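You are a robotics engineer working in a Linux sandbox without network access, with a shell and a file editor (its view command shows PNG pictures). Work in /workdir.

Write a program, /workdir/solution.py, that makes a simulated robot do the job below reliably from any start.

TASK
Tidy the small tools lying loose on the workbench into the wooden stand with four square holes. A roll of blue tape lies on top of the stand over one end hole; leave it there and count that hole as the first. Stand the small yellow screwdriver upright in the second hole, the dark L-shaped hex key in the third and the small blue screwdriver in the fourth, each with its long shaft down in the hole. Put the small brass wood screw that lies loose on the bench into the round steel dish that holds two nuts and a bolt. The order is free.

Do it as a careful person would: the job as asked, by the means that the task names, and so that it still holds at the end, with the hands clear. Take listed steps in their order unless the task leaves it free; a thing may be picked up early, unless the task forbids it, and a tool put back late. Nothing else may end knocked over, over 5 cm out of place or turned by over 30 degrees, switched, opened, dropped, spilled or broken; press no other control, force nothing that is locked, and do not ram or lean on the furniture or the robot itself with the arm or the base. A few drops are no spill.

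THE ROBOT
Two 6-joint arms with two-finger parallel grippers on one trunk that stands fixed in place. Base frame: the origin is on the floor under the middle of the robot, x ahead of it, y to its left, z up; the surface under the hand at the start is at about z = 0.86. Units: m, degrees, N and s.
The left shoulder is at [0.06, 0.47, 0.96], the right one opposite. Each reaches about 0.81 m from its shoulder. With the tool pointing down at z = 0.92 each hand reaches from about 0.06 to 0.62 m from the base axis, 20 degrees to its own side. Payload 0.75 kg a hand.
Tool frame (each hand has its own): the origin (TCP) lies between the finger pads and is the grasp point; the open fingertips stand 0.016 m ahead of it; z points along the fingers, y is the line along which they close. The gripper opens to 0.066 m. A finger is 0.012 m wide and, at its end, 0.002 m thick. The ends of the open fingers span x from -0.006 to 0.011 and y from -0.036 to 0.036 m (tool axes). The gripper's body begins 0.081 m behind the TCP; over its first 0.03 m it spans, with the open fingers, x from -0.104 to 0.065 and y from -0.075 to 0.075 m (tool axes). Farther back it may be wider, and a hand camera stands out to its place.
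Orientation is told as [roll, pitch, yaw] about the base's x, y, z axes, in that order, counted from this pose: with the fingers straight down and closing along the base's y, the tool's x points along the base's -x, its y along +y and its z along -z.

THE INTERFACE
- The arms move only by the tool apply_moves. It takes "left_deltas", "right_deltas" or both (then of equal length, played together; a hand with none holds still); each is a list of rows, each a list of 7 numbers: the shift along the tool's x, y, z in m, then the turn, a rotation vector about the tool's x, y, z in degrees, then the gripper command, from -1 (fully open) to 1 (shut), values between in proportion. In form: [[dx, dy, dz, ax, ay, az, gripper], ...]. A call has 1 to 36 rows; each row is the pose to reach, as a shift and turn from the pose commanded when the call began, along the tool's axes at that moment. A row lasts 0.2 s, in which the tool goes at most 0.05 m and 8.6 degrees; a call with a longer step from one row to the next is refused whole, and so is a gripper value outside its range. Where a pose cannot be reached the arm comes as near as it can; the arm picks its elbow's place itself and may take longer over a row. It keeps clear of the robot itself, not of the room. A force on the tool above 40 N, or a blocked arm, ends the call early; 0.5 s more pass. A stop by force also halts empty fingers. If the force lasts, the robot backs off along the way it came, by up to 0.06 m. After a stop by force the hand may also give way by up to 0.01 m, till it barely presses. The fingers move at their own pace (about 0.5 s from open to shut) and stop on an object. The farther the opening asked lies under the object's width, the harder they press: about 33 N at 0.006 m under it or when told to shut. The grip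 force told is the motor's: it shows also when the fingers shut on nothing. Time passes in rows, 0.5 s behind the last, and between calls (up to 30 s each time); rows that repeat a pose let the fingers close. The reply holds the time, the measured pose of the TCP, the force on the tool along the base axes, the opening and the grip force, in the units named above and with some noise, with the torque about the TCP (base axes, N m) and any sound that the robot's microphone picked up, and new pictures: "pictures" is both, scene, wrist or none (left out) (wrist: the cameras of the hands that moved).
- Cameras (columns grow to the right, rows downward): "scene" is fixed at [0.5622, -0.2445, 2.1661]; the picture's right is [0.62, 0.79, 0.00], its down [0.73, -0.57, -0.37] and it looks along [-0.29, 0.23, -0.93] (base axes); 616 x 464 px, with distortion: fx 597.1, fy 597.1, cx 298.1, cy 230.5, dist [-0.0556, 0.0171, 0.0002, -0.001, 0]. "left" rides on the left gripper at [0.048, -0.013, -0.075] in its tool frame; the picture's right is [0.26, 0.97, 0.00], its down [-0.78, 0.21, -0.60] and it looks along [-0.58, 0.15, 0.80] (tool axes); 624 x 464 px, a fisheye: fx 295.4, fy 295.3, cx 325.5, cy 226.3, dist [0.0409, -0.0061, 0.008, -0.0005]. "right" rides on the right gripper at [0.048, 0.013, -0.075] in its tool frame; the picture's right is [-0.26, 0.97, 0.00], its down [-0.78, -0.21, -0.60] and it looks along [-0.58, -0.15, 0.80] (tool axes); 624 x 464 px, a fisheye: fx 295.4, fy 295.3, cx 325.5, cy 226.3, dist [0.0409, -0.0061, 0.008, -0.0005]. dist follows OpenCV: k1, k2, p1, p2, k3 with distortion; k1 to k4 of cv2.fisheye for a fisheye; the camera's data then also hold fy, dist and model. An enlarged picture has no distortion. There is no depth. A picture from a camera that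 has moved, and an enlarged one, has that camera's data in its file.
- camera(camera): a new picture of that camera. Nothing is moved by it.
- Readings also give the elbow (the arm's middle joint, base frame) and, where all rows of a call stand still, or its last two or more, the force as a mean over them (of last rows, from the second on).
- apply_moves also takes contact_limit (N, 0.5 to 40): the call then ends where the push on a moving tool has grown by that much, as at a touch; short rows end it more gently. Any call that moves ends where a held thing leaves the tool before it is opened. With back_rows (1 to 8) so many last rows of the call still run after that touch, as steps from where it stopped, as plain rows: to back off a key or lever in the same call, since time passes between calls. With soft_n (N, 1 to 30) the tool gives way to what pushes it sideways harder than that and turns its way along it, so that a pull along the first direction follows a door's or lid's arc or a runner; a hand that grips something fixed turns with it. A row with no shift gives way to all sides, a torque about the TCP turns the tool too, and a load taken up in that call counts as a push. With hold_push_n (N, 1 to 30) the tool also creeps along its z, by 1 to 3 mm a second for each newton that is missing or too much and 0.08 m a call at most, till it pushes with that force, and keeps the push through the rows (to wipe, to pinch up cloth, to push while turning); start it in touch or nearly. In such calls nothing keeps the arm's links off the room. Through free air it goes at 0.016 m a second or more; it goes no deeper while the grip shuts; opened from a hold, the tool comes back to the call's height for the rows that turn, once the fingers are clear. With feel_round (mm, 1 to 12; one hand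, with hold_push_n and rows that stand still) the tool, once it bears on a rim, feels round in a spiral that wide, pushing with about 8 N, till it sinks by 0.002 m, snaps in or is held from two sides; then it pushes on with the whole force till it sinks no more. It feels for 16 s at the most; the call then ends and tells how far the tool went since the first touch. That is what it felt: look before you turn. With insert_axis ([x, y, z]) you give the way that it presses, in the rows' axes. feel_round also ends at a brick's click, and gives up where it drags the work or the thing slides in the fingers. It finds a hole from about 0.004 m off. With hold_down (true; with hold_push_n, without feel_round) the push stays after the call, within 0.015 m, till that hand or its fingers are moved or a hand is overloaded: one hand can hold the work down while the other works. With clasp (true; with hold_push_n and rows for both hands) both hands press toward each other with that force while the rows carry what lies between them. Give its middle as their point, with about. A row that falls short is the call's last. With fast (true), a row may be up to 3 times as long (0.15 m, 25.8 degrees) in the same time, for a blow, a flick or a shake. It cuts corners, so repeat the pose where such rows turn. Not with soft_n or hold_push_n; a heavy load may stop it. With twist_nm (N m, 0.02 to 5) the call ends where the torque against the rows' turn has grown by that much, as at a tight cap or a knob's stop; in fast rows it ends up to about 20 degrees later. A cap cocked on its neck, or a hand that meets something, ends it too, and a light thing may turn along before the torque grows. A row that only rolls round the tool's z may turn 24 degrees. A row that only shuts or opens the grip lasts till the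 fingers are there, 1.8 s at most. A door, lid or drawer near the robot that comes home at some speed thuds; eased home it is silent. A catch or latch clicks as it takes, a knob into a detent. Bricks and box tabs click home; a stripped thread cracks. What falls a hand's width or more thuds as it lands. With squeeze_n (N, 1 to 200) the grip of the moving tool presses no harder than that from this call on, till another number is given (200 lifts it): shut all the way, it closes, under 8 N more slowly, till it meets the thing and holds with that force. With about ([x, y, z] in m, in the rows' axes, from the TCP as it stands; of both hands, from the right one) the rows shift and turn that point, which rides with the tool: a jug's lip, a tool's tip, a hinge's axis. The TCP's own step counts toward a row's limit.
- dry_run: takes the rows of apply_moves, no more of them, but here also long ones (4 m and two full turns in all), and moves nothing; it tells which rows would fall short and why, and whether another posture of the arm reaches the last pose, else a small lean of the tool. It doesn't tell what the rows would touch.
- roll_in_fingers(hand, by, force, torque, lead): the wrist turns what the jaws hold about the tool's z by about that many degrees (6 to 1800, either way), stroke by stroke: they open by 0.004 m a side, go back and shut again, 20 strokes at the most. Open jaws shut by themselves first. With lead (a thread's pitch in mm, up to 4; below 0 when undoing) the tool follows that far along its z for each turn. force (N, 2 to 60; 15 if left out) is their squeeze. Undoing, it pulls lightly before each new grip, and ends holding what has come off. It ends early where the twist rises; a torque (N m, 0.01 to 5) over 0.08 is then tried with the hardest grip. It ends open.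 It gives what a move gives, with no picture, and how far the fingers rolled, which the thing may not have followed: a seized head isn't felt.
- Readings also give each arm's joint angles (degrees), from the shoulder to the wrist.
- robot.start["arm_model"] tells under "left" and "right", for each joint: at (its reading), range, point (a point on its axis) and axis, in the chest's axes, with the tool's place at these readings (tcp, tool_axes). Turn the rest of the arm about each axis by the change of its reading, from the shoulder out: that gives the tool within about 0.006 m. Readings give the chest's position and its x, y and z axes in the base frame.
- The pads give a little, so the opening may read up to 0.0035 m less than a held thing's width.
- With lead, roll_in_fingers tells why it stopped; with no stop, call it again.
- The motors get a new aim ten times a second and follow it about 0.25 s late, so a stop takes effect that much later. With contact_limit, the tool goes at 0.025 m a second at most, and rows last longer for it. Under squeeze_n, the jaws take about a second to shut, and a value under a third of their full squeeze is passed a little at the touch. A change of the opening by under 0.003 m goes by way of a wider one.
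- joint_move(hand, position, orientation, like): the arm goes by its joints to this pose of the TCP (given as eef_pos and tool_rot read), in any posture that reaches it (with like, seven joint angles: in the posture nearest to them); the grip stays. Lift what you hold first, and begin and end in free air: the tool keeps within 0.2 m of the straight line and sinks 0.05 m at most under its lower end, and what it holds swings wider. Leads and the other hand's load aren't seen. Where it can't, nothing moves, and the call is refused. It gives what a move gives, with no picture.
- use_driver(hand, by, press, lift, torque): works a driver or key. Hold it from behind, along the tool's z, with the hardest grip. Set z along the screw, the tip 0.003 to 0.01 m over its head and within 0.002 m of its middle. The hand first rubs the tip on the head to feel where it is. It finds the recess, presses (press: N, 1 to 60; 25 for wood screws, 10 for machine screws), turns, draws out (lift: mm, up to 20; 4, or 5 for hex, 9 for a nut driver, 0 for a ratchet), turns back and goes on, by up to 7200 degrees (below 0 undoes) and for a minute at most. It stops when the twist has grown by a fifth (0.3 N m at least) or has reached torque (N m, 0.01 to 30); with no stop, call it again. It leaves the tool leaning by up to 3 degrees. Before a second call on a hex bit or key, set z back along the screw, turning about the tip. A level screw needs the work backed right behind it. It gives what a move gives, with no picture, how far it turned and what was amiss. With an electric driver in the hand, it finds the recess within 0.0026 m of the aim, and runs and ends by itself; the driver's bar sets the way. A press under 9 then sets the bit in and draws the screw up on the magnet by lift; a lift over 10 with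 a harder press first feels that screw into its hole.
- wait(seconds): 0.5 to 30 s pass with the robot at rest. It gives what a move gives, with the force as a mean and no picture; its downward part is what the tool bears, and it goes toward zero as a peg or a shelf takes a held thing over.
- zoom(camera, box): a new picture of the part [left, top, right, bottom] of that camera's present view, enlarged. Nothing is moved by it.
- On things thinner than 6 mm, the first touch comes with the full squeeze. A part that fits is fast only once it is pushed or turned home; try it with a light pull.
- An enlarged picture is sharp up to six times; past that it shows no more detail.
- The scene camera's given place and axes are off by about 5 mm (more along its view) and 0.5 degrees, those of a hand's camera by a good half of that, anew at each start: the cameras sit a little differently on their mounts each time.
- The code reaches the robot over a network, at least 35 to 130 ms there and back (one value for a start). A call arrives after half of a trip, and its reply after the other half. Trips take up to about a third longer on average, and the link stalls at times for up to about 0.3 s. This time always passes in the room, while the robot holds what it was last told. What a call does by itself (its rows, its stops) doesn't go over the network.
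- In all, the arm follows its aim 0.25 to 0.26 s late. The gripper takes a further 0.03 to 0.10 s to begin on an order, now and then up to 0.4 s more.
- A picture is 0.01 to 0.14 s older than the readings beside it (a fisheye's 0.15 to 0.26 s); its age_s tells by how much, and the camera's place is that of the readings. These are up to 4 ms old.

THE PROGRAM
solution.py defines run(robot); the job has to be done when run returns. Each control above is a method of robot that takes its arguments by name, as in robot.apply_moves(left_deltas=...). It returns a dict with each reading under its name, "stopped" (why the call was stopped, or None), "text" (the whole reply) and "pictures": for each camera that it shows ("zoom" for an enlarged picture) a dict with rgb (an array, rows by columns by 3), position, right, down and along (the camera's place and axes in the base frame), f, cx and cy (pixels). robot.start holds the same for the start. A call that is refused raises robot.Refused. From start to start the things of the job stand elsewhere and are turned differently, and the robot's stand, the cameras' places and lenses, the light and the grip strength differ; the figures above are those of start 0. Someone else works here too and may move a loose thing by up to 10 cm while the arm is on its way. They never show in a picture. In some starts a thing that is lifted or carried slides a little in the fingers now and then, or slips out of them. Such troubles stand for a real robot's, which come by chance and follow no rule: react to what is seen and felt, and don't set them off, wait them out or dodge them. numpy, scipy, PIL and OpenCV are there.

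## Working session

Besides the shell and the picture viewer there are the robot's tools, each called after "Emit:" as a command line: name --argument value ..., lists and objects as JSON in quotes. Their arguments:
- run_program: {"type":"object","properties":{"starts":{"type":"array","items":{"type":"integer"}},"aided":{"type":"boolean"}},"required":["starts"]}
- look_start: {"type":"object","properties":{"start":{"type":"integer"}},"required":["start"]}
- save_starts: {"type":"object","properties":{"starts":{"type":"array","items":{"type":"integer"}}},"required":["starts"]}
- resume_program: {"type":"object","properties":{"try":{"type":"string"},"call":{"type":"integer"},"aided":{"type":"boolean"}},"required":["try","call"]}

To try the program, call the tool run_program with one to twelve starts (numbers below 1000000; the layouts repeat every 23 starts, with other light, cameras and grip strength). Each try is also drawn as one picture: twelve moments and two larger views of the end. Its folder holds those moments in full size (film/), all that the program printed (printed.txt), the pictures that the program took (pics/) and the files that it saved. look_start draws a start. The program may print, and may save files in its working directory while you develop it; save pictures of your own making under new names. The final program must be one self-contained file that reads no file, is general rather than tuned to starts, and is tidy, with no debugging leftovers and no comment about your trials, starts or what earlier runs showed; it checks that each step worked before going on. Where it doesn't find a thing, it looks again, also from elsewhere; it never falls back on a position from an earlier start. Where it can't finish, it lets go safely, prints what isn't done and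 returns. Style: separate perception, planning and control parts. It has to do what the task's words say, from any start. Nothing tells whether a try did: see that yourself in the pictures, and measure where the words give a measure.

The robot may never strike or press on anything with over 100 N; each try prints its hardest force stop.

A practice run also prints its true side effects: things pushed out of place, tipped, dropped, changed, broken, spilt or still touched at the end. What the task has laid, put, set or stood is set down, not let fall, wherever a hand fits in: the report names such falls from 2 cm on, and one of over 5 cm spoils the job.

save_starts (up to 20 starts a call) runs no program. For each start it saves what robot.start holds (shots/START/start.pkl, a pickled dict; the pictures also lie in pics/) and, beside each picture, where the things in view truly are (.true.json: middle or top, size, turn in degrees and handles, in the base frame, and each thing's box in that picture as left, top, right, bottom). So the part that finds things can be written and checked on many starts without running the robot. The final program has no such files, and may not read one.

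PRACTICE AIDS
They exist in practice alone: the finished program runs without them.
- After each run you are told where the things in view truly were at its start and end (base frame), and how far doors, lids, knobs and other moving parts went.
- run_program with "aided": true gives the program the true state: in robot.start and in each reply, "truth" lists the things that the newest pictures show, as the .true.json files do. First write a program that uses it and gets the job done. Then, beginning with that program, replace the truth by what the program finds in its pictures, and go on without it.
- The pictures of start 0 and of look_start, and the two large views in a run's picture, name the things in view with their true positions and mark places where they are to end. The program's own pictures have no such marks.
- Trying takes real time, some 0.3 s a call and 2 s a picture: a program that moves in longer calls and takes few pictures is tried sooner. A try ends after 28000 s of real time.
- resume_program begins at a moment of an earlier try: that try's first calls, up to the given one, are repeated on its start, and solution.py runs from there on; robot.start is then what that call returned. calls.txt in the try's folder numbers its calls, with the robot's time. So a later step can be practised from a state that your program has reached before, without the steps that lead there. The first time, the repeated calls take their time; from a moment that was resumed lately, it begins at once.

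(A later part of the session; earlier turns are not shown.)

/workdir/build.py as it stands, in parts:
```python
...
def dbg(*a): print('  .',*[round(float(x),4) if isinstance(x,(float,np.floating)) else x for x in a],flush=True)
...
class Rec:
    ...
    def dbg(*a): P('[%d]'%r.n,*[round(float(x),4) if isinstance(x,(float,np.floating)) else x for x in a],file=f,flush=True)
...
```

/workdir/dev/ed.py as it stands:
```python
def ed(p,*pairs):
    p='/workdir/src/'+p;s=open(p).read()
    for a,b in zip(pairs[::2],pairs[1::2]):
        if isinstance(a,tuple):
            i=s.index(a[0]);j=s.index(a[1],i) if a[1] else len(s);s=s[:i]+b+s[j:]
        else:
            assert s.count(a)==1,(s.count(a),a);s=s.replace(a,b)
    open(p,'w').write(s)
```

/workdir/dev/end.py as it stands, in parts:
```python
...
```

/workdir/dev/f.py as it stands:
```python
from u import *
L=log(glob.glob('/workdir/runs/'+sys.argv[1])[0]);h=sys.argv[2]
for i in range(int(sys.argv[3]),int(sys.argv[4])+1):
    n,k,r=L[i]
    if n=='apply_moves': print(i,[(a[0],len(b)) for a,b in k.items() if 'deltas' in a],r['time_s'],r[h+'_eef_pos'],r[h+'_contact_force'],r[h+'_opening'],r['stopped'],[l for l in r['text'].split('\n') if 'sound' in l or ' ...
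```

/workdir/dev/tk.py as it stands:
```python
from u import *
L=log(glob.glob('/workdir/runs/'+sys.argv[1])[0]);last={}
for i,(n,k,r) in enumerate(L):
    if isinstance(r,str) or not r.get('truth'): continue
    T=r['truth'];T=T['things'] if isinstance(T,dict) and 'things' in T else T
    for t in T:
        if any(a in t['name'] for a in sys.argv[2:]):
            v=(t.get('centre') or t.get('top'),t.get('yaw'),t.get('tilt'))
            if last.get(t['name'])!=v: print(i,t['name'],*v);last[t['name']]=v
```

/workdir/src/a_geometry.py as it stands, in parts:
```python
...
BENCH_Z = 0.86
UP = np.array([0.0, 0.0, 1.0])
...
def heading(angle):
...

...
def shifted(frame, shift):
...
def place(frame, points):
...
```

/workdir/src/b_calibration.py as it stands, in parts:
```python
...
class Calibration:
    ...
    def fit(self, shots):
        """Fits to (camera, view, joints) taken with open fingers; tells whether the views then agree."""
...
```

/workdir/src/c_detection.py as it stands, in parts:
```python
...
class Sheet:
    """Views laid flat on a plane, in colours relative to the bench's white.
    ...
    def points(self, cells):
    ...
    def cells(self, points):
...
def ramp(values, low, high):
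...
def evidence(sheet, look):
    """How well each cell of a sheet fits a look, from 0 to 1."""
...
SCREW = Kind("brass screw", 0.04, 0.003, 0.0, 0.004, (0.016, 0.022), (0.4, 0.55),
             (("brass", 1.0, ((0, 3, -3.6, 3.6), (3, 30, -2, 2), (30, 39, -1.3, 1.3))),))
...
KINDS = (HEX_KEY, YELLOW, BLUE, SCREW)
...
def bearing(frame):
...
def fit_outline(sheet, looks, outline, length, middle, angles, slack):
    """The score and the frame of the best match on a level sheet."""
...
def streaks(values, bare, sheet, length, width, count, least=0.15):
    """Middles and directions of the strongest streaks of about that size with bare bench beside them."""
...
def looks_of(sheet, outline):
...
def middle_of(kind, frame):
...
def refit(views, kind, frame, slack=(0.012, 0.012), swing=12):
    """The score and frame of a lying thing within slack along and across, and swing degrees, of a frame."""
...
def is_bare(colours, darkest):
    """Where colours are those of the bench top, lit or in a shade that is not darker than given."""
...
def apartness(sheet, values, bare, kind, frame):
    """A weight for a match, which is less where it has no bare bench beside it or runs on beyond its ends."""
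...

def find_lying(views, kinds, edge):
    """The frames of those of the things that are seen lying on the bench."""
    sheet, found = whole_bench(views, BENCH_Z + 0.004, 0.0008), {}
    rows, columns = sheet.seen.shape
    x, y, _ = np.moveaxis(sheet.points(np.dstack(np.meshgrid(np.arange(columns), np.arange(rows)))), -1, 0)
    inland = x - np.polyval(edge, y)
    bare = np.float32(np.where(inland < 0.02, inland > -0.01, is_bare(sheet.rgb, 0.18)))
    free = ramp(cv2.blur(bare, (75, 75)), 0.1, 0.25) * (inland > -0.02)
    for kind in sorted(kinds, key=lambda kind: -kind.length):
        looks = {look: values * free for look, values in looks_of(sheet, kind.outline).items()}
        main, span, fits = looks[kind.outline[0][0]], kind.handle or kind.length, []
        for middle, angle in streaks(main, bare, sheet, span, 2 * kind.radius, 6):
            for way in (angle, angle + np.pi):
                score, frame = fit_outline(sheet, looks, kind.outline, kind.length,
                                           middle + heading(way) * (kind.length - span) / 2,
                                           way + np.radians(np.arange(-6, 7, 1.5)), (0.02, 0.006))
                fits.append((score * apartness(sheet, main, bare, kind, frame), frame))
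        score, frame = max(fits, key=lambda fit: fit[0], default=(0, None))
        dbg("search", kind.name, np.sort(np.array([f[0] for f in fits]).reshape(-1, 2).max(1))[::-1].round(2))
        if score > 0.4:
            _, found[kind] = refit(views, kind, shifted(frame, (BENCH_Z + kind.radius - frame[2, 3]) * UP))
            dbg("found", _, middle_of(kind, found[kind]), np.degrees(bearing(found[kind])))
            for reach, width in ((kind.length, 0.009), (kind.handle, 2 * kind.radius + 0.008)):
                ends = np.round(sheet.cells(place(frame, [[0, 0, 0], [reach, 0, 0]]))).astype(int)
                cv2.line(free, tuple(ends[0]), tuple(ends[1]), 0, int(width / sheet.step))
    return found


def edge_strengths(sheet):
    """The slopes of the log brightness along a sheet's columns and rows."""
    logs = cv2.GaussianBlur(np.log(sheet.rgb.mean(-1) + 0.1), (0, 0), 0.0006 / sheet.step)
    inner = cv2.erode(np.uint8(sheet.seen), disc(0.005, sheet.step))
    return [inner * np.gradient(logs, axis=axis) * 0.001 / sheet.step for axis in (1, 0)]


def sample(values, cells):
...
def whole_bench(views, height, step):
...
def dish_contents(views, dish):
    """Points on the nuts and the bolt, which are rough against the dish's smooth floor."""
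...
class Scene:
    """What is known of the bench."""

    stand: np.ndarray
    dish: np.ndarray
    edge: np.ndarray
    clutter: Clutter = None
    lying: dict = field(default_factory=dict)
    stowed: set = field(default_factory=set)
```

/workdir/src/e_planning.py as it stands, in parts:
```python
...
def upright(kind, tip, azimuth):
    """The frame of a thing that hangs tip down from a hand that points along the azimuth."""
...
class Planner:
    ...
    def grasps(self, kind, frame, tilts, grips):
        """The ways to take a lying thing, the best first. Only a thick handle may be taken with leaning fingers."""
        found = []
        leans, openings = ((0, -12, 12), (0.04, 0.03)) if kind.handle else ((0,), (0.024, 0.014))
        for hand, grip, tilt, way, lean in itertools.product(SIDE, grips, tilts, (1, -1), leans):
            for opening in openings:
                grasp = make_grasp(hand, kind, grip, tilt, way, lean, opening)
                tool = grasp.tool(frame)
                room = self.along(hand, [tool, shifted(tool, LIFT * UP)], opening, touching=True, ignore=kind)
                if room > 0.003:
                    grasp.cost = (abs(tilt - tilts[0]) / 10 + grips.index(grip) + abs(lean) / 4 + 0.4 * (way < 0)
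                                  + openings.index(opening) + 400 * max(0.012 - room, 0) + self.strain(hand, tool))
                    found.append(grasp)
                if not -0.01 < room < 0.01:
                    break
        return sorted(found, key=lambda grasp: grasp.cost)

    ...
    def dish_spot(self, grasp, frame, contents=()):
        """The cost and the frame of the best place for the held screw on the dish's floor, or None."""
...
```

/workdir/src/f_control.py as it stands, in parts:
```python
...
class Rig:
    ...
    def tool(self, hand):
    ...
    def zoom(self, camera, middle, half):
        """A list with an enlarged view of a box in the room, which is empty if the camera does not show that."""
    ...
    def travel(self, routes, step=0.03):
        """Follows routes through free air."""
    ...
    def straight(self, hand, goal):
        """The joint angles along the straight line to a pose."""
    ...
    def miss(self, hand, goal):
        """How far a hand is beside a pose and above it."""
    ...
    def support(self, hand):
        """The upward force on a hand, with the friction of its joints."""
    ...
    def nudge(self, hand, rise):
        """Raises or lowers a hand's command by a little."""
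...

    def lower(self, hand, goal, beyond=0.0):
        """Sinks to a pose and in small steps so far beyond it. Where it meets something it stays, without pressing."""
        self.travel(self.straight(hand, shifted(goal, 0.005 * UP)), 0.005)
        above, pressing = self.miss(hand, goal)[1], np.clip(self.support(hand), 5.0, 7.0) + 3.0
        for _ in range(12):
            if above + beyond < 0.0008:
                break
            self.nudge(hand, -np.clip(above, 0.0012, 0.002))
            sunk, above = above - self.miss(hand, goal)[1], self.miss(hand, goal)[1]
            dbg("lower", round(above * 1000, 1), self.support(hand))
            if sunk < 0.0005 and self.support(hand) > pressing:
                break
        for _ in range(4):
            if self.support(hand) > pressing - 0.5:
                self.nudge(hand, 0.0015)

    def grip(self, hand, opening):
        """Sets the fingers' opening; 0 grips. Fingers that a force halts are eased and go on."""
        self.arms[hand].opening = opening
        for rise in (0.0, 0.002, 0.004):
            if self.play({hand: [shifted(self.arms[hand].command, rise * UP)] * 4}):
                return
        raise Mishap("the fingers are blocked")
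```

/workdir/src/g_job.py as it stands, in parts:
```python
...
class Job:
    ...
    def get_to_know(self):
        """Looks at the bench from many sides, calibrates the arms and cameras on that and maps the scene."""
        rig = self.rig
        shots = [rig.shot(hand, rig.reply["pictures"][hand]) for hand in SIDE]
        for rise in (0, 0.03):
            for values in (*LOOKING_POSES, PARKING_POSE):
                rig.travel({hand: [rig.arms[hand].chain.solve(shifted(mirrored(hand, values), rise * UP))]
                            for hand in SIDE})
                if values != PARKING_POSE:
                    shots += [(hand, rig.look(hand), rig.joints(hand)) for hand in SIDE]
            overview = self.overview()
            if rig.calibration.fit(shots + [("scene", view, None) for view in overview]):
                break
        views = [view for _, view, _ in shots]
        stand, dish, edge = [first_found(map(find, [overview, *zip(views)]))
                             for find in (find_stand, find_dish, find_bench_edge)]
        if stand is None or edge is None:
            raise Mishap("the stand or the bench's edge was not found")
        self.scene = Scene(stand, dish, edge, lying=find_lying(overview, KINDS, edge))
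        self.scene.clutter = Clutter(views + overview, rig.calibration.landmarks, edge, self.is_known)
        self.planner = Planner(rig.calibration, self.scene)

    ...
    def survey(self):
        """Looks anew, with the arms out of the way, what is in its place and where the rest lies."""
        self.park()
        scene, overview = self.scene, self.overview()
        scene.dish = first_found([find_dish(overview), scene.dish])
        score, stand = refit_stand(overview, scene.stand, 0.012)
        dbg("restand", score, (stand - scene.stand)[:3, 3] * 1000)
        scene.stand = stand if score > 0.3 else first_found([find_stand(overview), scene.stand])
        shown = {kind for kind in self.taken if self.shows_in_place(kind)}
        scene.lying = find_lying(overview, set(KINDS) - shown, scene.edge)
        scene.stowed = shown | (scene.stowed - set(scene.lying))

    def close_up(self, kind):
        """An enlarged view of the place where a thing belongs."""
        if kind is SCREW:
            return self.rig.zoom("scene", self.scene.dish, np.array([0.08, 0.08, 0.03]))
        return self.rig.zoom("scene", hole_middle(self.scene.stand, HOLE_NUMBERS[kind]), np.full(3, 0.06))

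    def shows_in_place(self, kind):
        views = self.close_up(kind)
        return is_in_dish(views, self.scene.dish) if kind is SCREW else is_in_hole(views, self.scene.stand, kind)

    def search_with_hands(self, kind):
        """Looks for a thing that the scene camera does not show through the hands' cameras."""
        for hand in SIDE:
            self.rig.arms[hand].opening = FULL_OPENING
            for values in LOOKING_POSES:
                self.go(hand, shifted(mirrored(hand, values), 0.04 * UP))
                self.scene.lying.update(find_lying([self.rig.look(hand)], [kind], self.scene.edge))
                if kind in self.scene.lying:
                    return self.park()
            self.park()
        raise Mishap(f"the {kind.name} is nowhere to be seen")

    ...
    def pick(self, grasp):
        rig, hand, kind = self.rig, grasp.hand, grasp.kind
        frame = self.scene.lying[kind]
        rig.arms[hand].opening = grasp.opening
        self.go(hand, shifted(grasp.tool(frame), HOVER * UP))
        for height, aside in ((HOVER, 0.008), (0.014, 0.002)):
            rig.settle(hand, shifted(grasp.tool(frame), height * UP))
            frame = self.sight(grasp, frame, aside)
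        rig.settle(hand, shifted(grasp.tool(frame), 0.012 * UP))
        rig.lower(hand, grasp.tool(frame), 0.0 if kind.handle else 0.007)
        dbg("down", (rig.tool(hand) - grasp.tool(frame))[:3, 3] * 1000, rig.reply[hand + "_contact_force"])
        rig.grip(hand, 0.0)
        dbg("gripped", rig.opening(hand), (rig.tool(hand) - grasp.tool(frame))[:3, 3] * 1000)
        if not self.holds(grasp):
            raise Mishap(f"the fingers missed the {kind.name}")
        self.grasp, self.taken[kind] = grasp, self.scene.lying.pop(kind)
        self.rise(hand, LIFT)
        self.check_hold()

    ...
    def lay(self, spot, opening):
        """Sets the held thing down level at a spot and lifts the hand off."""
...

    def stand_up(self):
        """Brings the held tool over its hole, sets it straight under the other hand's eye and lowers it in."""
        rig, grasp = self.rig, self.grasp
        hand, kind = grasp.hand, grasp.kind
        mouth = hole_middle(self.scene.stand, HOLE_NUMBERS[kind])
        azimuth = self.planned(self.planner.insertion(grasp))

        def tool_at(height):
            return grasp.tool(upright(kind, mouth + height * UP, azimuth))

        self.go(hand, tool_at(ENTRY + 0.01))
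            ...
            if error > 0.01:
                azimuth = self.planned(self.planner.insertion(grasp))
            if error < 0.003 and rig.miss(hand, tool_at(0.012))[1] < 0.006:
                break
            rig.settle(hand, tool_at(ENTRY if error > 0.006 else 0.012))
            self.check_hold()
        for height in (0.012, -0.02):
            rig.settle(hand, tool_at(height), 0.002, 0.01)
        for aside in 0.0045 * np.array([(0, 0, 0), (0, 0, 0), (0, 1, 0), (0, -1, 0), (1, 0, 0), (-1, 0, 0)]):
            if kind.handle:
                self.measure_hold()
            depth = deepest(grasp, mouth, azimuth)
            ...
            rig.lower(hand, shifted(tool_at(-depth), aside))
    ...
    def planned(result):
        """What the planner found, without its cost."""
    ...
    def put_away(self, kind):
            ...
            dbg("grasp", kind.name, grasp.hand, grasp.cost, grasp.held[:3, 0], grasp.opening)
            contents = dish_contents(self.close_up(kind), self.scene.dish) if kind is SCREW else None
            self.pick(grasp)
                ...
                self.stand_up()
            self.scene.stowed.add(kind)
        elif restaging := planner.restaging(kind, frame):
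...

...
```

View /tmp/m0.png

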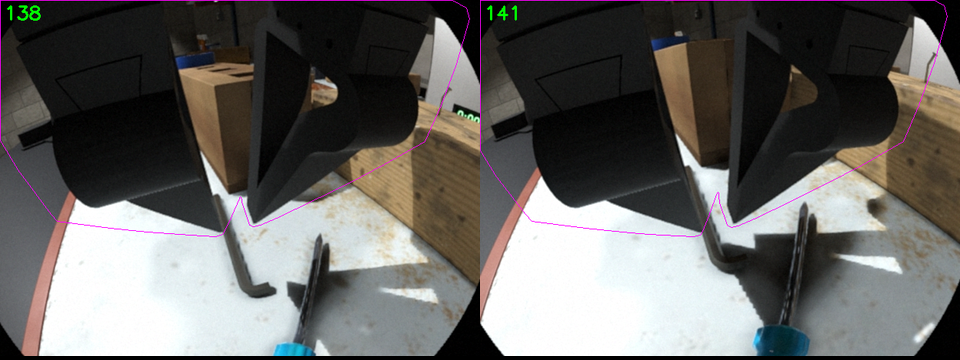

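```bash
cd /workdir && python dev/f.py 010_start21 right 192 198; python dev/tk.py 010_start21 "blue screw" | head -4; python dev/f.py 009_start6 right 143 148; grep -h "down\|gripped" runs/010*/dbg.txt | awk '{printf "%s ",$0; if ($2=="gripped") print ""}' | sed 's/\[[0-9]*\] //g' | awk '{$1=$1};1' | sort -t'g' -k2 | awk -F'[][]' '{n=split($2,a," ");m=split($6,b," "); printf "%s %.1f>%.1f | ", $5,a[3],b[3]}' | sed 's/gripped//g'
```

```text
192 [('r', 4)] 373.5 [0.2654, -0.2338, 0.8803] [-0.9, 2.0, 7.3] 0.0403 None []
193 [('r', 4)] 374.9 [0.2655, -0.234, 0.8802] [0.8, 1.0, 5.9] 0.0403 None []
194 [('r', 4)] 376.4 [0.2656, -0.234, 0.8801] [-3.5, 0.4, 11.6] 0.0403 None []
195 [('r', 4)] 377.8 [0.2653, -0.2339, 0.8801] [0.6, -4.6, 1.8] 0.0406 None []
196 [('r', 4)] 378.8 [0.265, -0.2344, 0.8799] [-1.7, 2.3, 1.9] 0.0163 stopped in row 1 (right hand): the force on the tool passed its limit at 40 N (the readings are from after the stop); the commanded pose is now the measured one []
197 [('r', 4)] 380.2 [0.2646, -0.2345, 0.8798] [3.3, 3.6, -0.3] 0.0163 None []
198 [('r', 11)] 383.1 [0.2641, -0.2364, 0.9382] [1.6, 1.4, -11.0] 0.016 None []
0 blue screwdriver [0.306, -0.215, 0.868] 31.0 0
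196 blue screwdriver [0.307, -0.216, 0.869] 32.0 0
197 blue screwdriver [0.307, -0.216, 0.868] 32.0 1
198 blue screwdriver [0.305, -0.217, 0.925] 32.0 1
143 [('r', 4)] 275.2 [0.2653, -0.3223, 0.8776] [-7.2, 0.8, 17.2] 0.0403 None []
144 [('r', 4)] 276.6 [0.2655, -0.3222, 0.8776] [-11.1, -3.5, 23.7] 0.0406 None []
145 [('r', 4)] 278.0 [0.2654, -0.3223, 0.8775] [-8.0, -0.2, 19.1] 0.0406 None []
146 [('r', 4)] 278.9 [0.2653, -0.3222, 0.8776] [-2.5, 1.5, -0.9] 0.0161 stopped in row 1 (right hand): the force on the tool passed its limit at 40 N (the readings are from after the stop); the commanded pose is now the measured one []
147 [('r', 4)] 280.3 [0.265, -0.3236, 0.8775] [-0.2, -1.9, -0.9] 0.0164 None []
148 [('r', 10)] 282.9 [0.2617, -0.3258, 0.9336] [2.0, -0.5, -12.0] 0.0164 None []
  0.0  6.8>7.3 |   0.0025  2.0>2.1 |   0.0025  1.2>1.1 |   0.0025  1.7>1.7 |   0.0025  1.0>1.0 |   0.0025  2.1>2.1 |   0.0026  2.5>2.5 |   0.0026  0.5>0.5 |   0.0026  -0.6>-0.6 |   0.0027  2.2>2.2 |   0.0027  2.0>2.0 |   0.0046  3.5>3.4 |   0.0048  1.8>1.8 |   0.0048  0.0>-0.1 |   0.0048  2.4>2.3 |   0.0048  2.5>2.7 |   0.0048  0.6>0.7 |   0.0049  -0.5>-0.6 |   0.0049  0.9>0.9 |   0.0049  -1.0>-0.9 |   0.0049  1.5>1.7 |   0.0049  1.0>1.0 |   0.0049  1.5>1.3 |   0.005  2.0>2.0 |   0.005  1.4>1.3 |   0.005  2.2>2.2 |   0.0161  1.7>1.6 |   0.0161  1.1>1.1 |   0.0162  1.1>1.0 |   0.0162  1.3>1.2 |   0.0162  0.7>0.7 |   0.0162  1.5>1.5 |   0.0162  1.3>1.2 |   0.0163  0.0>0.0 |   0.0163  0.8>0.5 |   0.0163  2.0>1.9 |   0.0163  0.6>0.7 |   0.0164  0.9>0.7 |   0.0164  0.9>1.0 |   0.0165  1.1>1.0 |   0.0166  -0.1>-0.6 |   0.0166  4.3>4.0 |   0.0166  4.2>4.3 |   0.0166  0.9>1.1 |   0.0166  0.3>0.3 |   0.0166  1.6>1.7 |   0.0166  2.3>2.2 |   0.0169  3.0>2.7 |   0.0178  2.1>2.1 | 
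```

```bash
cd /workdir && python - <<'E'
import sys;sys.path.insert(0,'dev')
from ed import ed
ed('c_detection.py','''def edge_strengths(sheet):''','''def leg_side(views, frame):
    """To which side of its frame, 1 or -1, the short leg of the lying hex key points."""
    sheet = Sheet(views, frame, (-0.02, -0.025), (0.025, 0.025), 0.0005)
    spots = [[(x, side * y, 0) for x in (0.001, 0.003, 0.005) for y in (0.007, 0.009, 0.011)] for side in (1, -1)]
    return np.sign(np.subtract(*sample(evidence(sheet, "steel"), sheet.cells(place(frame, spots))).mean(1)))


def edge_strengths(sheet):''',
('def find_lying(','def leg_side('),'''def find_lying(views, kinds, edge, decoys):
    """The frames of those of the things that are seen lying on the bench.

    The first search for a thing notes under decoys what else looks like it; later searches pass that over.
    """
    sheet, found = whole_bench(views, BENCH_Z + 0.004, 0.0008), {}
    rows, columns = sheet.seen.shape
    x, y, _ = np.moveaxis(sheet.points(np.dstack(np.meshgrid(np.arange(columns), np.arange(rows)))), -1, 0)
    inland = x - np.polyval(edge, y)
    bare = np.float32(np.where(inland < 0.02, inland > -0.01, is_bare(sheet.rgb, 0.18)))
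    free = ramp(cv2.blur(bare, (75, 75)), 0.1, 0.25) * (inland > -0.02)
    for kind in sorted(kinds, key=lambda kind: -kind.length):
        looks = {look: values * free for look, values in looks_of(sheet, kind.outline).items()}
        main, span, fits = looks[kind.outline[0][0]], kind.handle or kind.length, []
        for middle, angle in streaks(main, bare, sheet, span, 2 * kind.radius, 8):
            for way in (angle, angle + np.pi):
                score, frame = fit_outline(sheet, looks, kind.outline, kind.length,
                                           middle + heading(way) * (kind.length - span) / 2,
                                           way + np.radians(np.arange(-6, 7, 1.5)), (0.02, 0.006))
                score *= apartness(sheet, main, bare, kind, frame)
                if not any(np.linalg.norm(middle - spot) < 0.02 and score < usual + 0.1
                           for usual, spot in decoys.get(kind, ())):
                    fits.append((score, frame, middle))
        score, frame, middle = max(fits, key=lambda fit: fit[0], default=(0, None, None))
        dbg("search", kind.name, np.sort([f[0] for f in fits])[::-1][:6].round(2))
        if score > (0.33 if kind in decoys else 0.4):
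            decoys.setdefault(kind, [(fit[0], fit[2]) for fit in fits if np.linalg.norm(fit[2] - middle) > span / 2])
            _, found[kind] = refit(views, kind, shifted(frame, (BENCH_Z + kind.radius - frame[2, 3]) * UP))
            dbg("found", _, middle_of(kind, found[kind]), np.degrees(bearing(found[kind])))
            for reach, width in ((kind.length, 0.009), (kind.handle, 2 * kind.radius + 0.008)):
                ends = np.round(sheet.cells(place(frame, [[0, 0, 0], [reach, 0, 0]]))).astype(int)
                cv2.line(free, tuple(ends[0]), tuple(ends[1]), 0, int(width / sheet.step))
    return found


''',
'''    stowed: set = field(default_factory=set)''','''    stowed: set = field(default_factory=set)
    decoys: dict = field(default_factory=dict)''')
ed('e_planning.py','(0.024, 0.014))','(0.024, 0.018, 0.014))')
ed('f_control.py',('    def lower(','    def grip('),'''    def lower(self, hand, goal, beyond=0.0):
        """Sinks to a pose and in small steps so far beyond it. Where it meets something it stays, without pressing."""
        self.travel(self.straight(hand, shifted(goal, 0.006 * UP)), 0.005)
        above, pressing = self.miss(hand, goal)[1], np.clip(self.support(hand), 5.0, 7.0) + 3.0
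        for _ in range(12):
            if above + beyond < 0.0008:
                break
            self.nudge(hand, -np.clip(above, 0.0012, 0.002))
            sunk, above = above - self.miss(hand, goal)[1], self.miss(hand, goal)[1]
            dbg("lower", round(above * 1000, 1), self.support(hand))
            if sunk < 0.0005 and self.support(hand) > pressing:
                break
        for _ in range(4):
            if self.support(hand) > pressing - 0.5:
                self.nudge(hand, 0.0015)

    def come_off(self, hand):
        """Raises a hand till it is just clear of what it touched."""
        touching = self.tool(hand)
        for _ in range(12):
            if self.miss(hand, touching)[1] < 0.0005:
                self.nudge(hand, 0.003 if self.support(hand) > 0 else 0.0015)
                dbg("off", round(self.miss(hand, touching)[1] * 1000, 1), self.support(hand))

''')
ed('g_job.py','''        self.scene = Scene(stand, dish, edge, lying=find_lying(overview, KINDS, edge))
''','''        self.scene = Scene(stand, dish, edge)
        self.scene.lying = find_lying(overview, KINDS, edge, self.scene.decoys)
''',
'set(KINDS) - shown, scene.edge)','set(KINDS) - shown, scene.edge, scene.decoys)',
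'[kind], self.scene.edge))','[kind], self.scene.edge, dict(self.scene.decoys)))',
'''        rig.lower(hand, grasp.tool(frame), 0.0 if kind.handle else 0.007)
''','''        rig.lower(hand, grasp.tool(frame), 0.003 if kind.handle else 0.007)
        if kind.handle:
            rig.come_off(hand)
''',
'''    def stand_up(self):
        """Brings the held tool over its hole, sets it straight under the other hand's eye and lowers it in."""
''','''    def stand_up(self, heavy_side):
        """Brings the held tool over its hole, sets it straight under the other hand's eye and lowers it in.

        A tool that is heavier on one side is stood near the wall on that side, so that it cannot lean far.
        """
''',
'''        for aside in 0.0045 * np.array([(0, 0, 0), (0, 0, 0), (0, 1, 0), (0, -1, 0), (1, 0, 0), (-1, 0, 0)]):
''','''        nook = upright(kind, mouth, azimuth)[:3, :3] @ [0, 0.008 * heavy_side, -0.005 * abs(heavy_side)]
        for aside in nook + 0.0045 * np.array([(0, 0, 0), (0, 0, 0), (0, 1, 0), (0, -1, 0), (1, 0, 0), (-1, 0, 0)]):
''',
('            contents = dish_contents(','            self.scene.stowed.add(kind)'),'''            if kind is SCREW:
                contents = dish_contents(self.close_up(kind), self.scene.dish)
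                self.pick(grasp)
                self.lay(self.planned(planner.dish_spot(grasp, frame, contents)), 0.016)
            else:
                heavy_side = 0 if kind.handle else leg_side(self.rig.zoom("scene", frame[:3, 3], np.full(3, 0.05)), frame)
                self.pick(grasp)
                self.stand_up(heavy_side)
''')
E
python build.py dev; python -c "import solution"
```

```text
(no output)
```

Emit:
run_program --starts '[44,52,47,56,59,61]' --aided true

```text
start 44: the program ran to its end; ended at 551 s after 306 calls; force stops 0; side effects: none; picture: runs/011_start44/film.png
truly, at the start (base frame, m): blue screwdriver middle [0.306, -0.215, 0.868], turned 31.0 degrees; fourth hole of the tool stand top [0.45, -0.126, 0.872], turned -90.0 degrees; stout hex key middle [0.272, -0.071, 0.863], turned -76.0 degrees; third hole of the tool stand top [0.45, -0.059, 0.872], turned -90.0 degrees; yellow screwdriver middle [0.303, 0.078, 0.87], turned 146.0 degrees; second hole of the tool stand top [0.45, 0.008, 0.872], turned -90.0 degrees; brass wood screw middle [0.469, 0.222, 0.863], turned 63.0 degrees; steel parts dish middle [0.355, 0.424, 0.881], turned -49.0 degrees; insulating tape middle [0.45, 0.075, 0.959], turned -90.0 degrees; tool stand middle [0.45, -0.02, 0.905], turned -90.0 degrees; nut middle [0.354, 0.401, 0.878], turned -39.0 degrees; nut middle [0.334, 0.421, 0.878], turned -44.0 degrees; nail middle [0.555, -0.18, 0.946], slid to 0.0 (shut 0.0, open 0.029); right screw middle [0.555, -0.035, 0.909], turned to 0.0 degrees (shut -1080.0, open 0.0); bolt middle [0.372, 0.438, 0.883], turned -49.0 degrees; left screw middle [0.555, 0.045, 0.917], turned to -1080.0 degrees (shut -1080.0, open 0.0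)
truly, at the end (base frame, m): blue screwdriver middle [0.445, -0.121, 0.949], turned -55.0 degrees; fourth hole of the tool stand top [0.45, -0.126, 0.872], turned -90.0 degrees; stout hex key middle [0.458, -0.048, 0.918], turned -26.0 degrees; third hole of the tool stand top [0.45, -0.059, 0.872], turned -90.0 degrees; yellow screwdriver middle [0.454, 0.008, 0.944], turned 179.0 degrees; brass wood screw middle [0.337, 0.453, 0.877], turned 60.0 degrees; steel parts dish middle [0.355, 0.424, 0.881], turned -49.0 degrees; vice jaw middle [0.253, -0.78, 0.93], slid to 0.0 (shut 0.0, open 0.08); big screwdriver middle [0.255, 0.642, 0.896], turned -172.0 degrees; oak chisel middle [0.288, 0.716, 0.901], turned 21.0 degrees; ash tool handle middle [0.163, 0.732, 0.896], turned -78.0 degrees; vice screw bar middle [0.178, -0.78, 0.906], turned to 0.0 degrees (shut 0.0, open 200.0); stubby screwdriver middle [0.191, 0.768, 0.886], turned 97.0 degrees; split chisel handle middle [0.215, 0.671, 0.884], turned 6.0 degrees; orange pliers middle [0.311, 0.744, 0.899], turned -155.0 degrees; orange pliers handle middle [0.294, 0.744, 0.898], turned to 0.0 degrees (shut 0.0, open 28.0)
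truly, parts that move: nail slides from 0 (shut) to 29 (open) mm: 0 at the start, 0 to 0 on the way, 0 at the end; right screw turns from -1080 (shut) to 0 (open) degrees: 0 at the start, 0 to 0 on the way, 0 at the end; left screw turns from -1080 (shut) to 0 (open) degrees: -1080 at the start, -1080 to -1080 on the way, -1080 at the end; left screw thread slides from -8 (shut) to 0 (open) mm: -7.5 at the start, -7.5 to -7.5 on the way, -7.5 at the end; vice jaw slides from 0 (shut) to 80 (open) mm: 0 at the start, 0 to 0 on the way, 0 at the end; vice screw bar turns from 0 (shut) to 200 (open) degrees: 0 at the start, 0 to 0 on the way, 0 at the end; orange pliers handle turns from 0 (shut) to 28 (open) degrees: 0 at the start, 0 to 0 on the way, 0 at the end
Everything is put away.

start 52: the program ran to its end; ended at 465 s after 258 calls; force stops 0; side effects: none; picture: runs/011_start52/film.png
truly, at the start (base frame, m): blue screwdriver middle [0.309, -0.316, 0.868], turned 0.0 degrees; stout hex key middle [0.32, 0.028, 0.863], turned -84.0 degrees; third hole of the tool stand top [0.45, -0.009, 0.872], turned -90.0 degrees; yellow screwdriver middle [0.341, 0.204, 0.87], turned -124.0 degrees; second hole of the tool stand top [0.45, 0.058, 0.872], turned -90.0 degrees; brass wood screw middle [0.462, 0.242, 0.863], turned -43.0 degrees; steel parts dish middle [0.371, 0.493, 0.881], turned -148.0 degrees; insulating tape middle [0.45, 0.125, 0.959], turned -90.0 degrees; tool stand middle [0.45, 0.03, 0.905], turned -90.0 degrees; right screw middle [0.555, 0.015, 0.909], turned to 0.0 degrees (shut -1080.0, open 0.0); left screw middle [0.555, 0.095, 0.917], turned to -1080.0 degrees (shut -1080.0, open 0.0); beech block with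 a brass plate middle [0.555, 0.055, 0.883], turned -90.0 degrees; pine block middle [0.555, -0.185, 0.895], turned -90.0 degrees; oilstone middle [0.552, 0.33, 0.876], turned -90.0 degrees; bolt middle [0.383, 0.474, 0.883], turned -148.0 degrees; nut middle [0.349, 0.498, 0.878], turned -138.0 degrees
truly, at the end (base frame, m): blue screwdriver middle [0.444, -0.082, 0.949], turned 55.0 degrees; third hole of the tool stand top [0.45, -0.009, 0.872], turned -90.0 degrees; yellow screwdriver middle [0.446, 0.056, 0.944], turned 1.0 degrees; brass wood screw middle [0.398, 0.512, 0.877], turned 60.0 degrees; steel parts dish middle [0.371, 0.493, 0.881], turned -148.0 degrees; vice jaw middle [0.252, -0.73, 0.93], slid to 0.0 (shut 0.0, open 0.08); vice screw bar middle [0.178, -0.73, 0.906], turned to 0.0 degrees (shut 0.0, open 200.0); big screwdriver middle [0.255, 0.692, 0.896], turned -172.0 degrees; split chisel handle middle [0.215, 0.721, 0.884], turned 6.0 degrees; oak chisel middle [0.288, 0.766, 0.901], turned 21.0 degrees; maroon screwdriver middle [0.276, 0.712, 0.889], turned -172.0 degrees; ash tool handle middle [0.163, 0.782, 0.896], turned -78.0 degrees; long chisel middle [0.298, 0.692, 0.887], turned 180.0 degrees; wide chisel middle [0.285, 0.746, 0.882], turned 178.0 degrees; stubby screwdriver middle [0.191, 0.818, 0.886], turned 97.0 degrees; orange pliers middle [0.312, 0.794, 0.899], turned -155.0 degrees
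truly, parts that move: right screw turns from -1080 (shut) to 0 (open) degrees: 0 at the start, 0 to 0 on the way, 0 at the end; left screw turns from -1080 (shut) to 0 (open) degrees: -1080 at the start, -1080 to -1080 on the way, -1080 at the end; nail slides from 0 (shut) to 29 (open) mm: 0 at the start, 0 to 0 on the way, 0 at the end; left screw thread slides from -8 (shut) to 0 (open) mm: -7.5 at the start, -7.5 to -7.5 on the way, -7.5 at the end; vice jaw slides from 0 (shut) to 80 (open) mm: 0 at the start, 0 to 0 on the way, 0 at the end; vice screw bar turns from 0 (shut) to 200 (open) degrees: 0 at the start, 0 to 0 on the way, 0 at the end
Everything is put away.

start 47: the program ran to its end; ended at 572 s after 323 calls; force stops 0; side effects: none; picture: runs/011_start47/film.png
truly, at the start (base frame, m): blue screwdriver middle [0.309, -0.34, 0.868], turned 88.0 degrees; fourth hole of the tool stand top [0.5, -0.076, 0.872], turned -90.0 degrees; stout hex key middle [0.395, 0.104, 0.863], turned 16.0 degrees; third hole of the tool stand top [0.5, -0.009, 0.872], turned -90.0 degrees; yellow screwdriver middle [0.354, 0.209, 0.87], turned -50.0 degrees; second hole of the tool stand top [0.5, 0.058, 0.872], turned -90.0 degrees; brass wood screw middle [0.501, 0.276, 0.863], turned 144.0 degrees; steel parts dish middle [0.396, 0.443, 0.881], turned 9.0 degrees; tool stand middle [0.5, 0.03, 0.905], turned -90.0 degrees; insulating tape middle [0.5, 0.125, 0.959], turned -90.0 degrees; nut middle [0.387, 0.423, 0.878], turned 14.0 degrees; nail middle [0.605, -0.13, 0.946], slid to 0.0 (shut 0.0, open 0.029); nut middle [0.414, 0.43, 0.878], turned 19.0 degrees; right screw middle [0.605, 0.015, 0.909], turned to 0.0 degrees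 (shut -1080.0, open 0.0); bolt middle [0.393, 0.465, 0.883], turned 9.0 degrees; pine block middle [0.605, -0.185, 0.895], turned -90.0 degrees
truly, at the end (base frame, m): blue screwdriver middle [0.494, -0.082, 0.949], turned 57.0 degrees; fourth hole of the tool stand top [0.5, -0.076, 0.872], turned -90.0 degrees; stout hex key middle [0.489, 0.0, 0.918], turned -178.0 degrees; third hole of the tool stand top [0.5, -0.009, 0.872], turned -90.0 degrees; yellow screwdriver middle [0.504, 0.059, 0.943], turned -176.0 degrees; brass wood screw middle [0.371, 0.433, 0.877], turned 20.0 degrees; steel parts dish middle [0.396, 0.443, 0.881], turned 9.0 degrees; vice jaw middle [0.303, -0.73, 0.93], slid to 0.0 (shut 0.0, open 0.08); vice screw bar middle [0.228, -0.73, 0.906], turned to 0.0 degrees (shut 0.0, open 200.0); ash tool handle middle [0.213, 0.782, 0.896], turned -78.0 degrees; split chisel handle middle [0.265, 0.721, 0.884], turned 6.0 degrees; big screwdriver middle [0.305, 0.692, 0.896], turned -172.0 degrees; stubby screwdriver middle [0.241, 0.818, 0.886], turned 97.0 degrees; oak chisel middle [0.338, 0.766, 0.901], turned 21.0 degrees; maroon screwdriver middle [0.326, 0.712, 0.889], turned -172.0 degrees; long chisel middle [0.348, 0.692, 0.887], turned 180.0 degrees
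truly, parts that move: nail slides from 0 (shut) to 29 (open) mm: 0 at the start, 0 to 0 on the way, 0 at the end; right screw turns from -1080 (shut) to 0 (open) degrees: 0 at the start, 0 to 0 on the way, 0 at the end; left screw turns from -1080 (shut) to 0 (open) degrees: -1080 at the start, -1080 to -1080 on the way, -1080 at the end; left screw thread slides from -8 (shut) to 0 (open) mm: -7.5 at the start, -7.5 to -7.5 on the way, -7.5 at the end; vice jaw slides from 0 (shut) to 80 (open) mm: 0 at the start, 0 to 0 on the way, 0 at the end; vice screw bar turns from 0 (shut) to 200 (open) degrees: 0 at the start, 0 to 0 on the way, 0 at the end
Mishap: a move was stopped: stopped in row 17 (left hand): the held thing left the tool; the commanded pose is now the measured one.
Everything is put away.

start 56: the program ran to its end; ended at 446 s after 254 calls; force stops 0; side effects: none; picture: runs/011_start56/film.png
truly, at the start (base frame, m): blue screwdriver middle [0.469, -0.304, 0.868], turned 88.0 degrees; fourth hole of the tool stand top [0.45, -0.076, 0.872], turned -90.0 degrees; stout hex key middle [0.353, 0.175, 0.863], turned 80.0 degrees; third hole of the tool stand top [0.45, -0.009, 0.872], turned -90.0 degrees; yellow screwdriver middle [0.293, 0.13, 0.87], turned 98.0 degrees; second hole of the tool stand top [0.45, 0.058, 0.872], turned -90.0 degrees; brass wood screw middle [0.478, 0.225, 0.863], turned -107.0 degrees; steel parts dish middle [0.335, 0.473, 0.881], turned -138.0 degrees; insulating tape middle [0.45, 0.125, 0.959], turned -90.0 degrees; tool stand middle [0.45, 0.03, 0.905], turned -90.0 degrees; bolt middle [0.35, 0.457, 0.883], turned -138.0 degrees; nail middle [0.555, -0.13, 0.946], slid to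 0.0 (shut 0.0, open 0.029); nut middle [0.312, 0.474, 0.878], turned -128.0 degrees; left screw middle [0.555, 0.095, 0.917], turned to -1080.0 degrees (shut -1080.0, open 0.0); oilstone middle [0.552, 0.33, 0.876], turned -90.0 degrees; nut middle [0.332, 0.494, 0.878], turned -133.0 degrees
truly, at the end (base frame, m): blue screwdriver middle [0.445, -0.081, 0.949], turned 54.0 degrees; fourth hole of the tool stand top [0.45, -0.076, 0.872], turned -90.0 degrees; stout hex key middle [0.455, 0.005, 0.918], turned 6.0 degrees; third hole of the tool stand top [0.45, -0.009, 0.872], turned -90.0 degrees; yellow screwdriver middle [0.446, 0.059, 0.944], turned 0.0 degrees; second hole of the tool stand top [0.45, 0.058, 0.872], turned -90.0 degrees; brass wood screw middle [0.315, 0.444, 0.877], turned -140.0 degrees; steel parts dish middle [0.335, 0.473, 0.881], turned -138.0 degrees; vice jaw middle [0.252, -0.73, 0.93], slid to 0.0 (shut 0.0, open 0.08); vice screw bar middle [0.178, -0.73, 0.906], turned to 0.0 degrees (shut 0.0, open 200.0); big screwdriver middle [0.255, 0.692, 0.896], turned -172.0 degrees; oak chisel middle [0.288, 0.766, 0.901], turned 21.0 degrees; split chisel handle middle [0.215, 0.721, 0.884], turned 6.0 degrees; long chisel middle [0.298, 0.692, 0.887], turned 180.0 degrees; ash tool handle middle [0.163, 0.782, 0.896], turned -78.0 degrees; wide chisel middle [0.285, 0.746, 0.882], turned 178.0 degrees
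truly, parts that move: nail slides from 0 (shut) to 29 (open) mm: 0 at the start, 0 to 0 on the way, 0 at the end; left screw turns from -1080 (shut) to 0 (open) degrees: -1080 at the start, -1080 to -1080 on the way, -1080 at the end; right screw turns from -1080 (shut) to 0 (open) degrees: 0 at the start, 0 to 0 on the way, 0 at the end; left screw thread slides from -8 (shut) to 0 (open) mm: -7.5 at the start, -7.5 to -7.5 on the way, -7.5 at the end; vice jaw slides from 0 (shut) to 80 (open) mm: 0 at the start, 0 to 0 on the way, 0 at the end; vice screw bar turns from 0 (shut) to 200 (open) degrees: 0 at the start, 0 to 0 on the way, 0 at the end; orange pliers handle turns from 0 (shut) to 28 (open) degrees: 0 at the start, 0 to 0 on the way, 0 at the end
Everything is put away.

start 59: the program ran to its end; ended at 637 s after 370 calls; force stops 0; side effects: none; picture: runs/011_start59/film.png
truly, at the start (base frame, m): blue screwdriver middle [0.278, -0.233, 0.868], turned 84.0 degrees; fourth hole of the tool stand top [0.45, -0.026, 0.872], turned -90.0 degrees; stout hex key middle [0.316, 0.08, 0.863], turned 13.0 degrees; third hole of the tool stand top [0.45, 0.041, 0.872], turned -90.0 degrees; yellow screwdriver middle [0.298, 0.155, 0.87], turned -175.0 degrees; second hole of the tool stand top [0.45, 0.108, 0.872], turned -90.0 degrees; brass wood screw middle [0.471, 0.319, 0.863], turned 21.0 degrees; steel parts dish middle [0.354, 0.515, 0.881], turned 116.0 degrees; insulating tape middle [0.45, 0.175, 0.959], turned -90.0 degrees; tool stand middle [0.45, 0.08, 0.905], turned -90.0 degrees; bolt middle [0.334, 0.505, 0.883], turned 116.0 degrees; nail middle [0.555, -0.08, 0.946], slid to 0.0 (shut 0.0, open 0.029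); nut middle [0.376, 0.512, 0.878], turned 121.0 degrees; nut middle [0.362, 0.536, 0.878], turned 126.0 degrees; pine block middle [0.555, -0.135, 0.895], turned -90.0 degrees; right screw middle [0.555, 0.065, 0.909], turned to 0.0 degrees (shut -1080.0, open 0.0)
truly, at the end (base frame, m): blue screwdriver middle [0.456, -0.032, 0.949], turned 138.0 degrees; fourth hole of the tool stand top [0.45, -0.026, 0.872], turned -90.0 degrees; stout hex key middle [0.456, 0.054, 0.918], turned 50.0 degrees; third hole of the tool stand top [0.45, 0.041, 0.872], turned -90.0 degrees; yellow screwdriver middle [0.446, 0.108, 0.944], turned 0.0 degrees; brass wood screw middle [0.336, 0.541, 0.877], turned -60.0 degrees; steel parts dish middle [0.354, 0.515, 0.881], turned 116.0 degrees; vice jaw middle [0.252, -0.68, 0.93], slid to 0.0 (shut 0.0, open 0.08); vice screw bar middle [0.178, -0.68, 0.906], turned to 0.0 degrees (shut 0.0, open 200.0); big screwdriver middle [0.255, 0.742, 0.896], turned -172.0 degrees; long chisel middle [0.298, 0.742, 0.887], turned 180.0 degrees; maroon screwdriver middle [0.277, 0.762, 0.889], turned -172.0 degrees; split chisel handle middle [0.215, 0.771, 0.884], turned 6.0 degrees; oak chisel middle [0.288, 0.816, 0.901], turned 21.0 degrees; wide chisel middle [0.285, 0.796, 0.882], turned 178.0 degrees; ash tool handle middle [0.163, 0.832, 0.896], turned -78.0 degrees
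truly, parts that move: nail slides from 0 (shut) to 29 (open) mm: 0 at the start, 0 to 0 on the way, 0 at the end; right screw turns from -1080 (shut) to 0 (open) degrees: 0 at the start, 0 to 0 on the way, 0 at the end; left screw turns from -1080 (shut) to 0 (open) degrees: -1080 at the start, -1080 to -1080 on the way, -1080 at the end; left screw thread slides from -8 (shut) to 0 (open) mm: -7.5 at the start, -7.5 to -7.5 on the way, -7.5 at the end; vice jaw slides from 0 (shut) to 80 (open) mm: 0 at the start, 0 to 0 on the way, 0 at the end; vice screw bar turns from 0 (shut) to 200 (open) degrees: 0 at the start, 0 to 0 on the way, 0 at the end
Mishap: the hex key is not where it was seen.
Everything is put away.

start 61: the program ran to its end; ended at 555 s after 308 calls; force stops 0; side effects: none; picture: runs/011_start61/film.png
truly, at the start (base frame, m): blue screwdriver middle [0.408, -0.279, 0.868], turned 100.0 degrees; fourth hole of the tool stand top [0.4, -0.126, 0.872], turned -90.0 degrees; stout hex key middle [0.294, -0.049, 0.863], turned 47.0 degrees; third hole of the tool stand top [0.4, -0.059, 0.872], turned -90.0 degrees; yellow screwdriver middle [0.283, 0.264, 0.87], turned -25.0 degrees; second hole of the tool stand top [0.4, 0.008, 0.872], turned -90.0 degrees; brass wood screw middle [0.312, 0.146, 0.863], turned 55.0 degrees; steel parts dish middle [0.295, 0.456, 0.881], turned -99.0 degrees; insulating tape middle [0.4, 0.075, 0.959], turned -90.0 degrees; tool stand middle [0.4, -0.02, 0.905], turned -90.0 degrees; oilstone middle [0.502, 0.28, 0.876], turned -90.0 degrees; nail middle [0.505, -0.18, 0.946], slid to 0.0 (shut 0.0, open 0.029); right screw middle [0.505, -0.035, 0.909], turned to 0.0 degrees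 (shut -1080.0, open 0.0); left screw middle [0.505, 0.045, 0.917], turned to -1080.0 degrees (shut -1080.0, open 0.0); nut middle [0.277, 0.443, 0.878], turned -89.0 degrees; bolt middle [0.317, 0.453, 0.883], turned -99.0 degrees
truly, at the end (base frame, m): blue screwdriver middle [0.395, -0.126, 0.949], turned -4.0 degrees; stout hex key middle [0.409, -0.049, 0.919], turned -35.0 degrees; third hole of the tool stand top [0.4, -0.059, 0.872], turned -90.0 degrees; yellow screwdriver middle [0.396, 0.007, 0.944], turned 0.0 degrees; brass wood screw middle [0.294, 0.494, 0.877], turned 79.0 degrees; steel parts dish middle [0.295, 0.456, 0.881], turned -99.0 degrees; vice jaw middle [0.202, -0.78, 0.93], slid to 0.0 (shut 0.0, open 0.08); big screwdriver middle [0.205, 0.642, 0.896], turned -172.0 degrees; oak chisel middle [0.238, 0.716, 0.901], turned 21.0 degrees; orange pliers middle [0.262, 0.744, 0.899], turned -155.0 degrees; maroon screwdriver middle [0.226, 0.662, 0.889], turned -172.0 degrees; orange pliers handle middle [0.244, 0.744, 0.898], turned to 0.0 degrees (shut 0.0, open 28.0); rusty bolster middle [0.262, 0.776, 0.906], turned 179.0 degrees; long chisel middle [0.248, 0.642, 0.887], turned 180.0 degrees; tool tub middle [0.234, 0.75, 0.902], turned -90.0 degrees; wide chisel middle [0.235, 0.696, 0.882], turned 178.0 degrees
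truly, parts that move: nail slides from 0 (shut) to 29 (open) mm: 0 at the start, 0 to 0 on the way, 0 at the end; right screw turns from -1080 (shut) to 0 (open) degrees: 0 at the start, 0 to 0 on the way, 0 at the end; left screw turns from -1080 (shut) to 0 (open) degrees: -1080 at the start, -1080 to -1080 on the way, -1080 at the end; left screw thread slides from -8 (shut) to 0 (open) mm: -7.5 at the start, -7.5 to -7.5 on the way, -7.5 at the end; vice jaw slides from 0 (shut) to 80 (open) mm: 0 at the start, 0 to 0 on the way, 0 at the end; orange pliers handle turns from 0 (shut) to 28 (open) degrees: 0 at the start, 0 to 0 on the way, 0 at the end; vice screw bar turns from 0 (shut) to 200 (open) degrees: 0 at the start, 0 to 0 on the way, 0 at the end
Mishap: the hex key is not where it was seen.
Everything is put away.
```

```bash
cd /workdir; python dev/end.py '011*'; grep -B8 -A22 "STOP" runs/011_start47/dbg.txt | grep -v settle | cut -c1-150; grep -h "off\|gripped 0.01" runs/011_start44/dbg.txt runs/011_start52/dbg.txt | tr '\n' ' '; grep -h "in hole hex" runs/011*/dbg.txt | awk '{printf "%s ",$NF}'
```

```text
011_start44 [83, 85, 93] rel [ 3. 13. 26.] 90 end [ 8. 11. 13.] -26.0
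011_start47 [90, 84, 93] rel [-3.  9. 33.] 91 end [-11.   9.  13.] -178.0
011_start52 [80, 93, 94] rel [ 4. 10. 25.] 89 end [ 6. 14. 13.] -4.0
011_start56 [81, 94, 94] rel [ 3. 12. 24.] 90 end [ 5. 14. 13.] 6.0
011_start59 [90, 94, 85] rel [ 5. 12. 26.] 89 end [ 6. 13. 13.] 50.0
011_start61 [83, 93, 95] rel [ 4. 13. 29.] 91 end [ 9. 10. 14.] -35.0
{'name': 'stout hex key', 'centre': [0.409, -0.049, 0.919], 'size': [0.093, 0.015, 0.006], 'yaw': -35.0, 'tilt': 83, 'foot_top_z': [0.872, 0.965]}
[86] sight 0.8602 [-2.999 -1.251  0.   ] -0.5
[88] sight 0.8512 [-3.  0.  0.] 0.0
[90] lower 3.3 6.87
[91] lower 2.9 13.75
[93] down [0.253 1.541 3.04 ] [-1.2, 1.5, 6.2]
[94] gripped 0.0047 [-1.323  0.543  3.245]
[96] STOP ['stopped in row 17 (left hand): the held thing left the tool; the commanded pose is now the measured one']
[96] PRINT Mishap: a move was stopped: stopped in row 17 (left hand): the held thing left the tool; the commanded pose is now the measured one.
[109] dish 0.7065 [0.394 0.446 0.902]
[109] restand 0.9414 [0. 0. 0.]
[110] in hole hex key 0.0
[110] search blue screwdriver [0.79 0.54]
[110] found 0.7982 [ 0.311 -0.338  0.869] 87.5
[110] search yellow screwdriver [0.86 0.56]
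[110] found 0.8493 [0.353 0.213 0.87 ] -48.0
[110] search hex key [0.72 0.71]
[110] found 0.7845 [0.37  0.082 0.863] 14.5
[110] search brass screw [0.54 0.49 0.27 0.27]
[110] found 0.5694 [0.5   0.279 0.863] 144.5
[110] grasp hex key right 0.0 [-0.839  0.     0.545] 0.024
[115] sight 0.7297 [-0.5 -0.   0. ] 0.0
[117] sight 0.5646 [3.092 2.336 0.   ] -2.0
[120] lower 6.5 5.61
[121] lower 4.2 5.68
[122] lower 2.2 5.58
[123] lower 0.2 5.25
[106] off -0.0 0.62 [107] off 0.4 -1.39 [108] off 0.6 -1.99 [109] gripped 0.0167 [0.278 3.195 1.562] [154] off 0.0 2.28 [155] off 0.1 1.05 [156] off 0.0 -0.24 [157] off 0.1 -0.67 [158] off 0.2 -1.07 [159] off 0.2 -2.0 [160] off 0.3 -2.35 [161] off 0.4 -3.16 [162] off 0.7 -3.33 [163] gripped 0.0163 [-1.165 -4.024  1.783] [217] off -0.0 -3.36 [218] off -0.1 -5.14 [219] off -0.0 -6.75 [220] off 0.1 -7.44 [221] off 0.2 -8.16 [222] off 0.5 -9.1 [223] off 1.7 -10.17 [224] gripped 0.016 [-2.198 -3.747  4.117] [110] off 0.4 0.41 [111] off 0.2 -2.01 [112] off 0.3 -2.73 [113] off 0.6 -4.27 [114] gripped 0.0162 [-1.098  3.094  1.044] [174] off 0.1 -4.74 [175] off 0.1 -5.53 [176] off 0.5 -8.89 [177] gripped 0.0162 [-1.776 -3.092  1.772] 44.75 47.75 43.25 45.75 44.25 0.0 0.0 37.75 38.25 40.75 40.0 52.75 53.25 52.5 52.0 47.5 49.25 48.75 48.75 0.0 0.0 46.75 46.25 47.0 51.25 50.25 0.0 41.5 44.25 42.0 42.75 
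```

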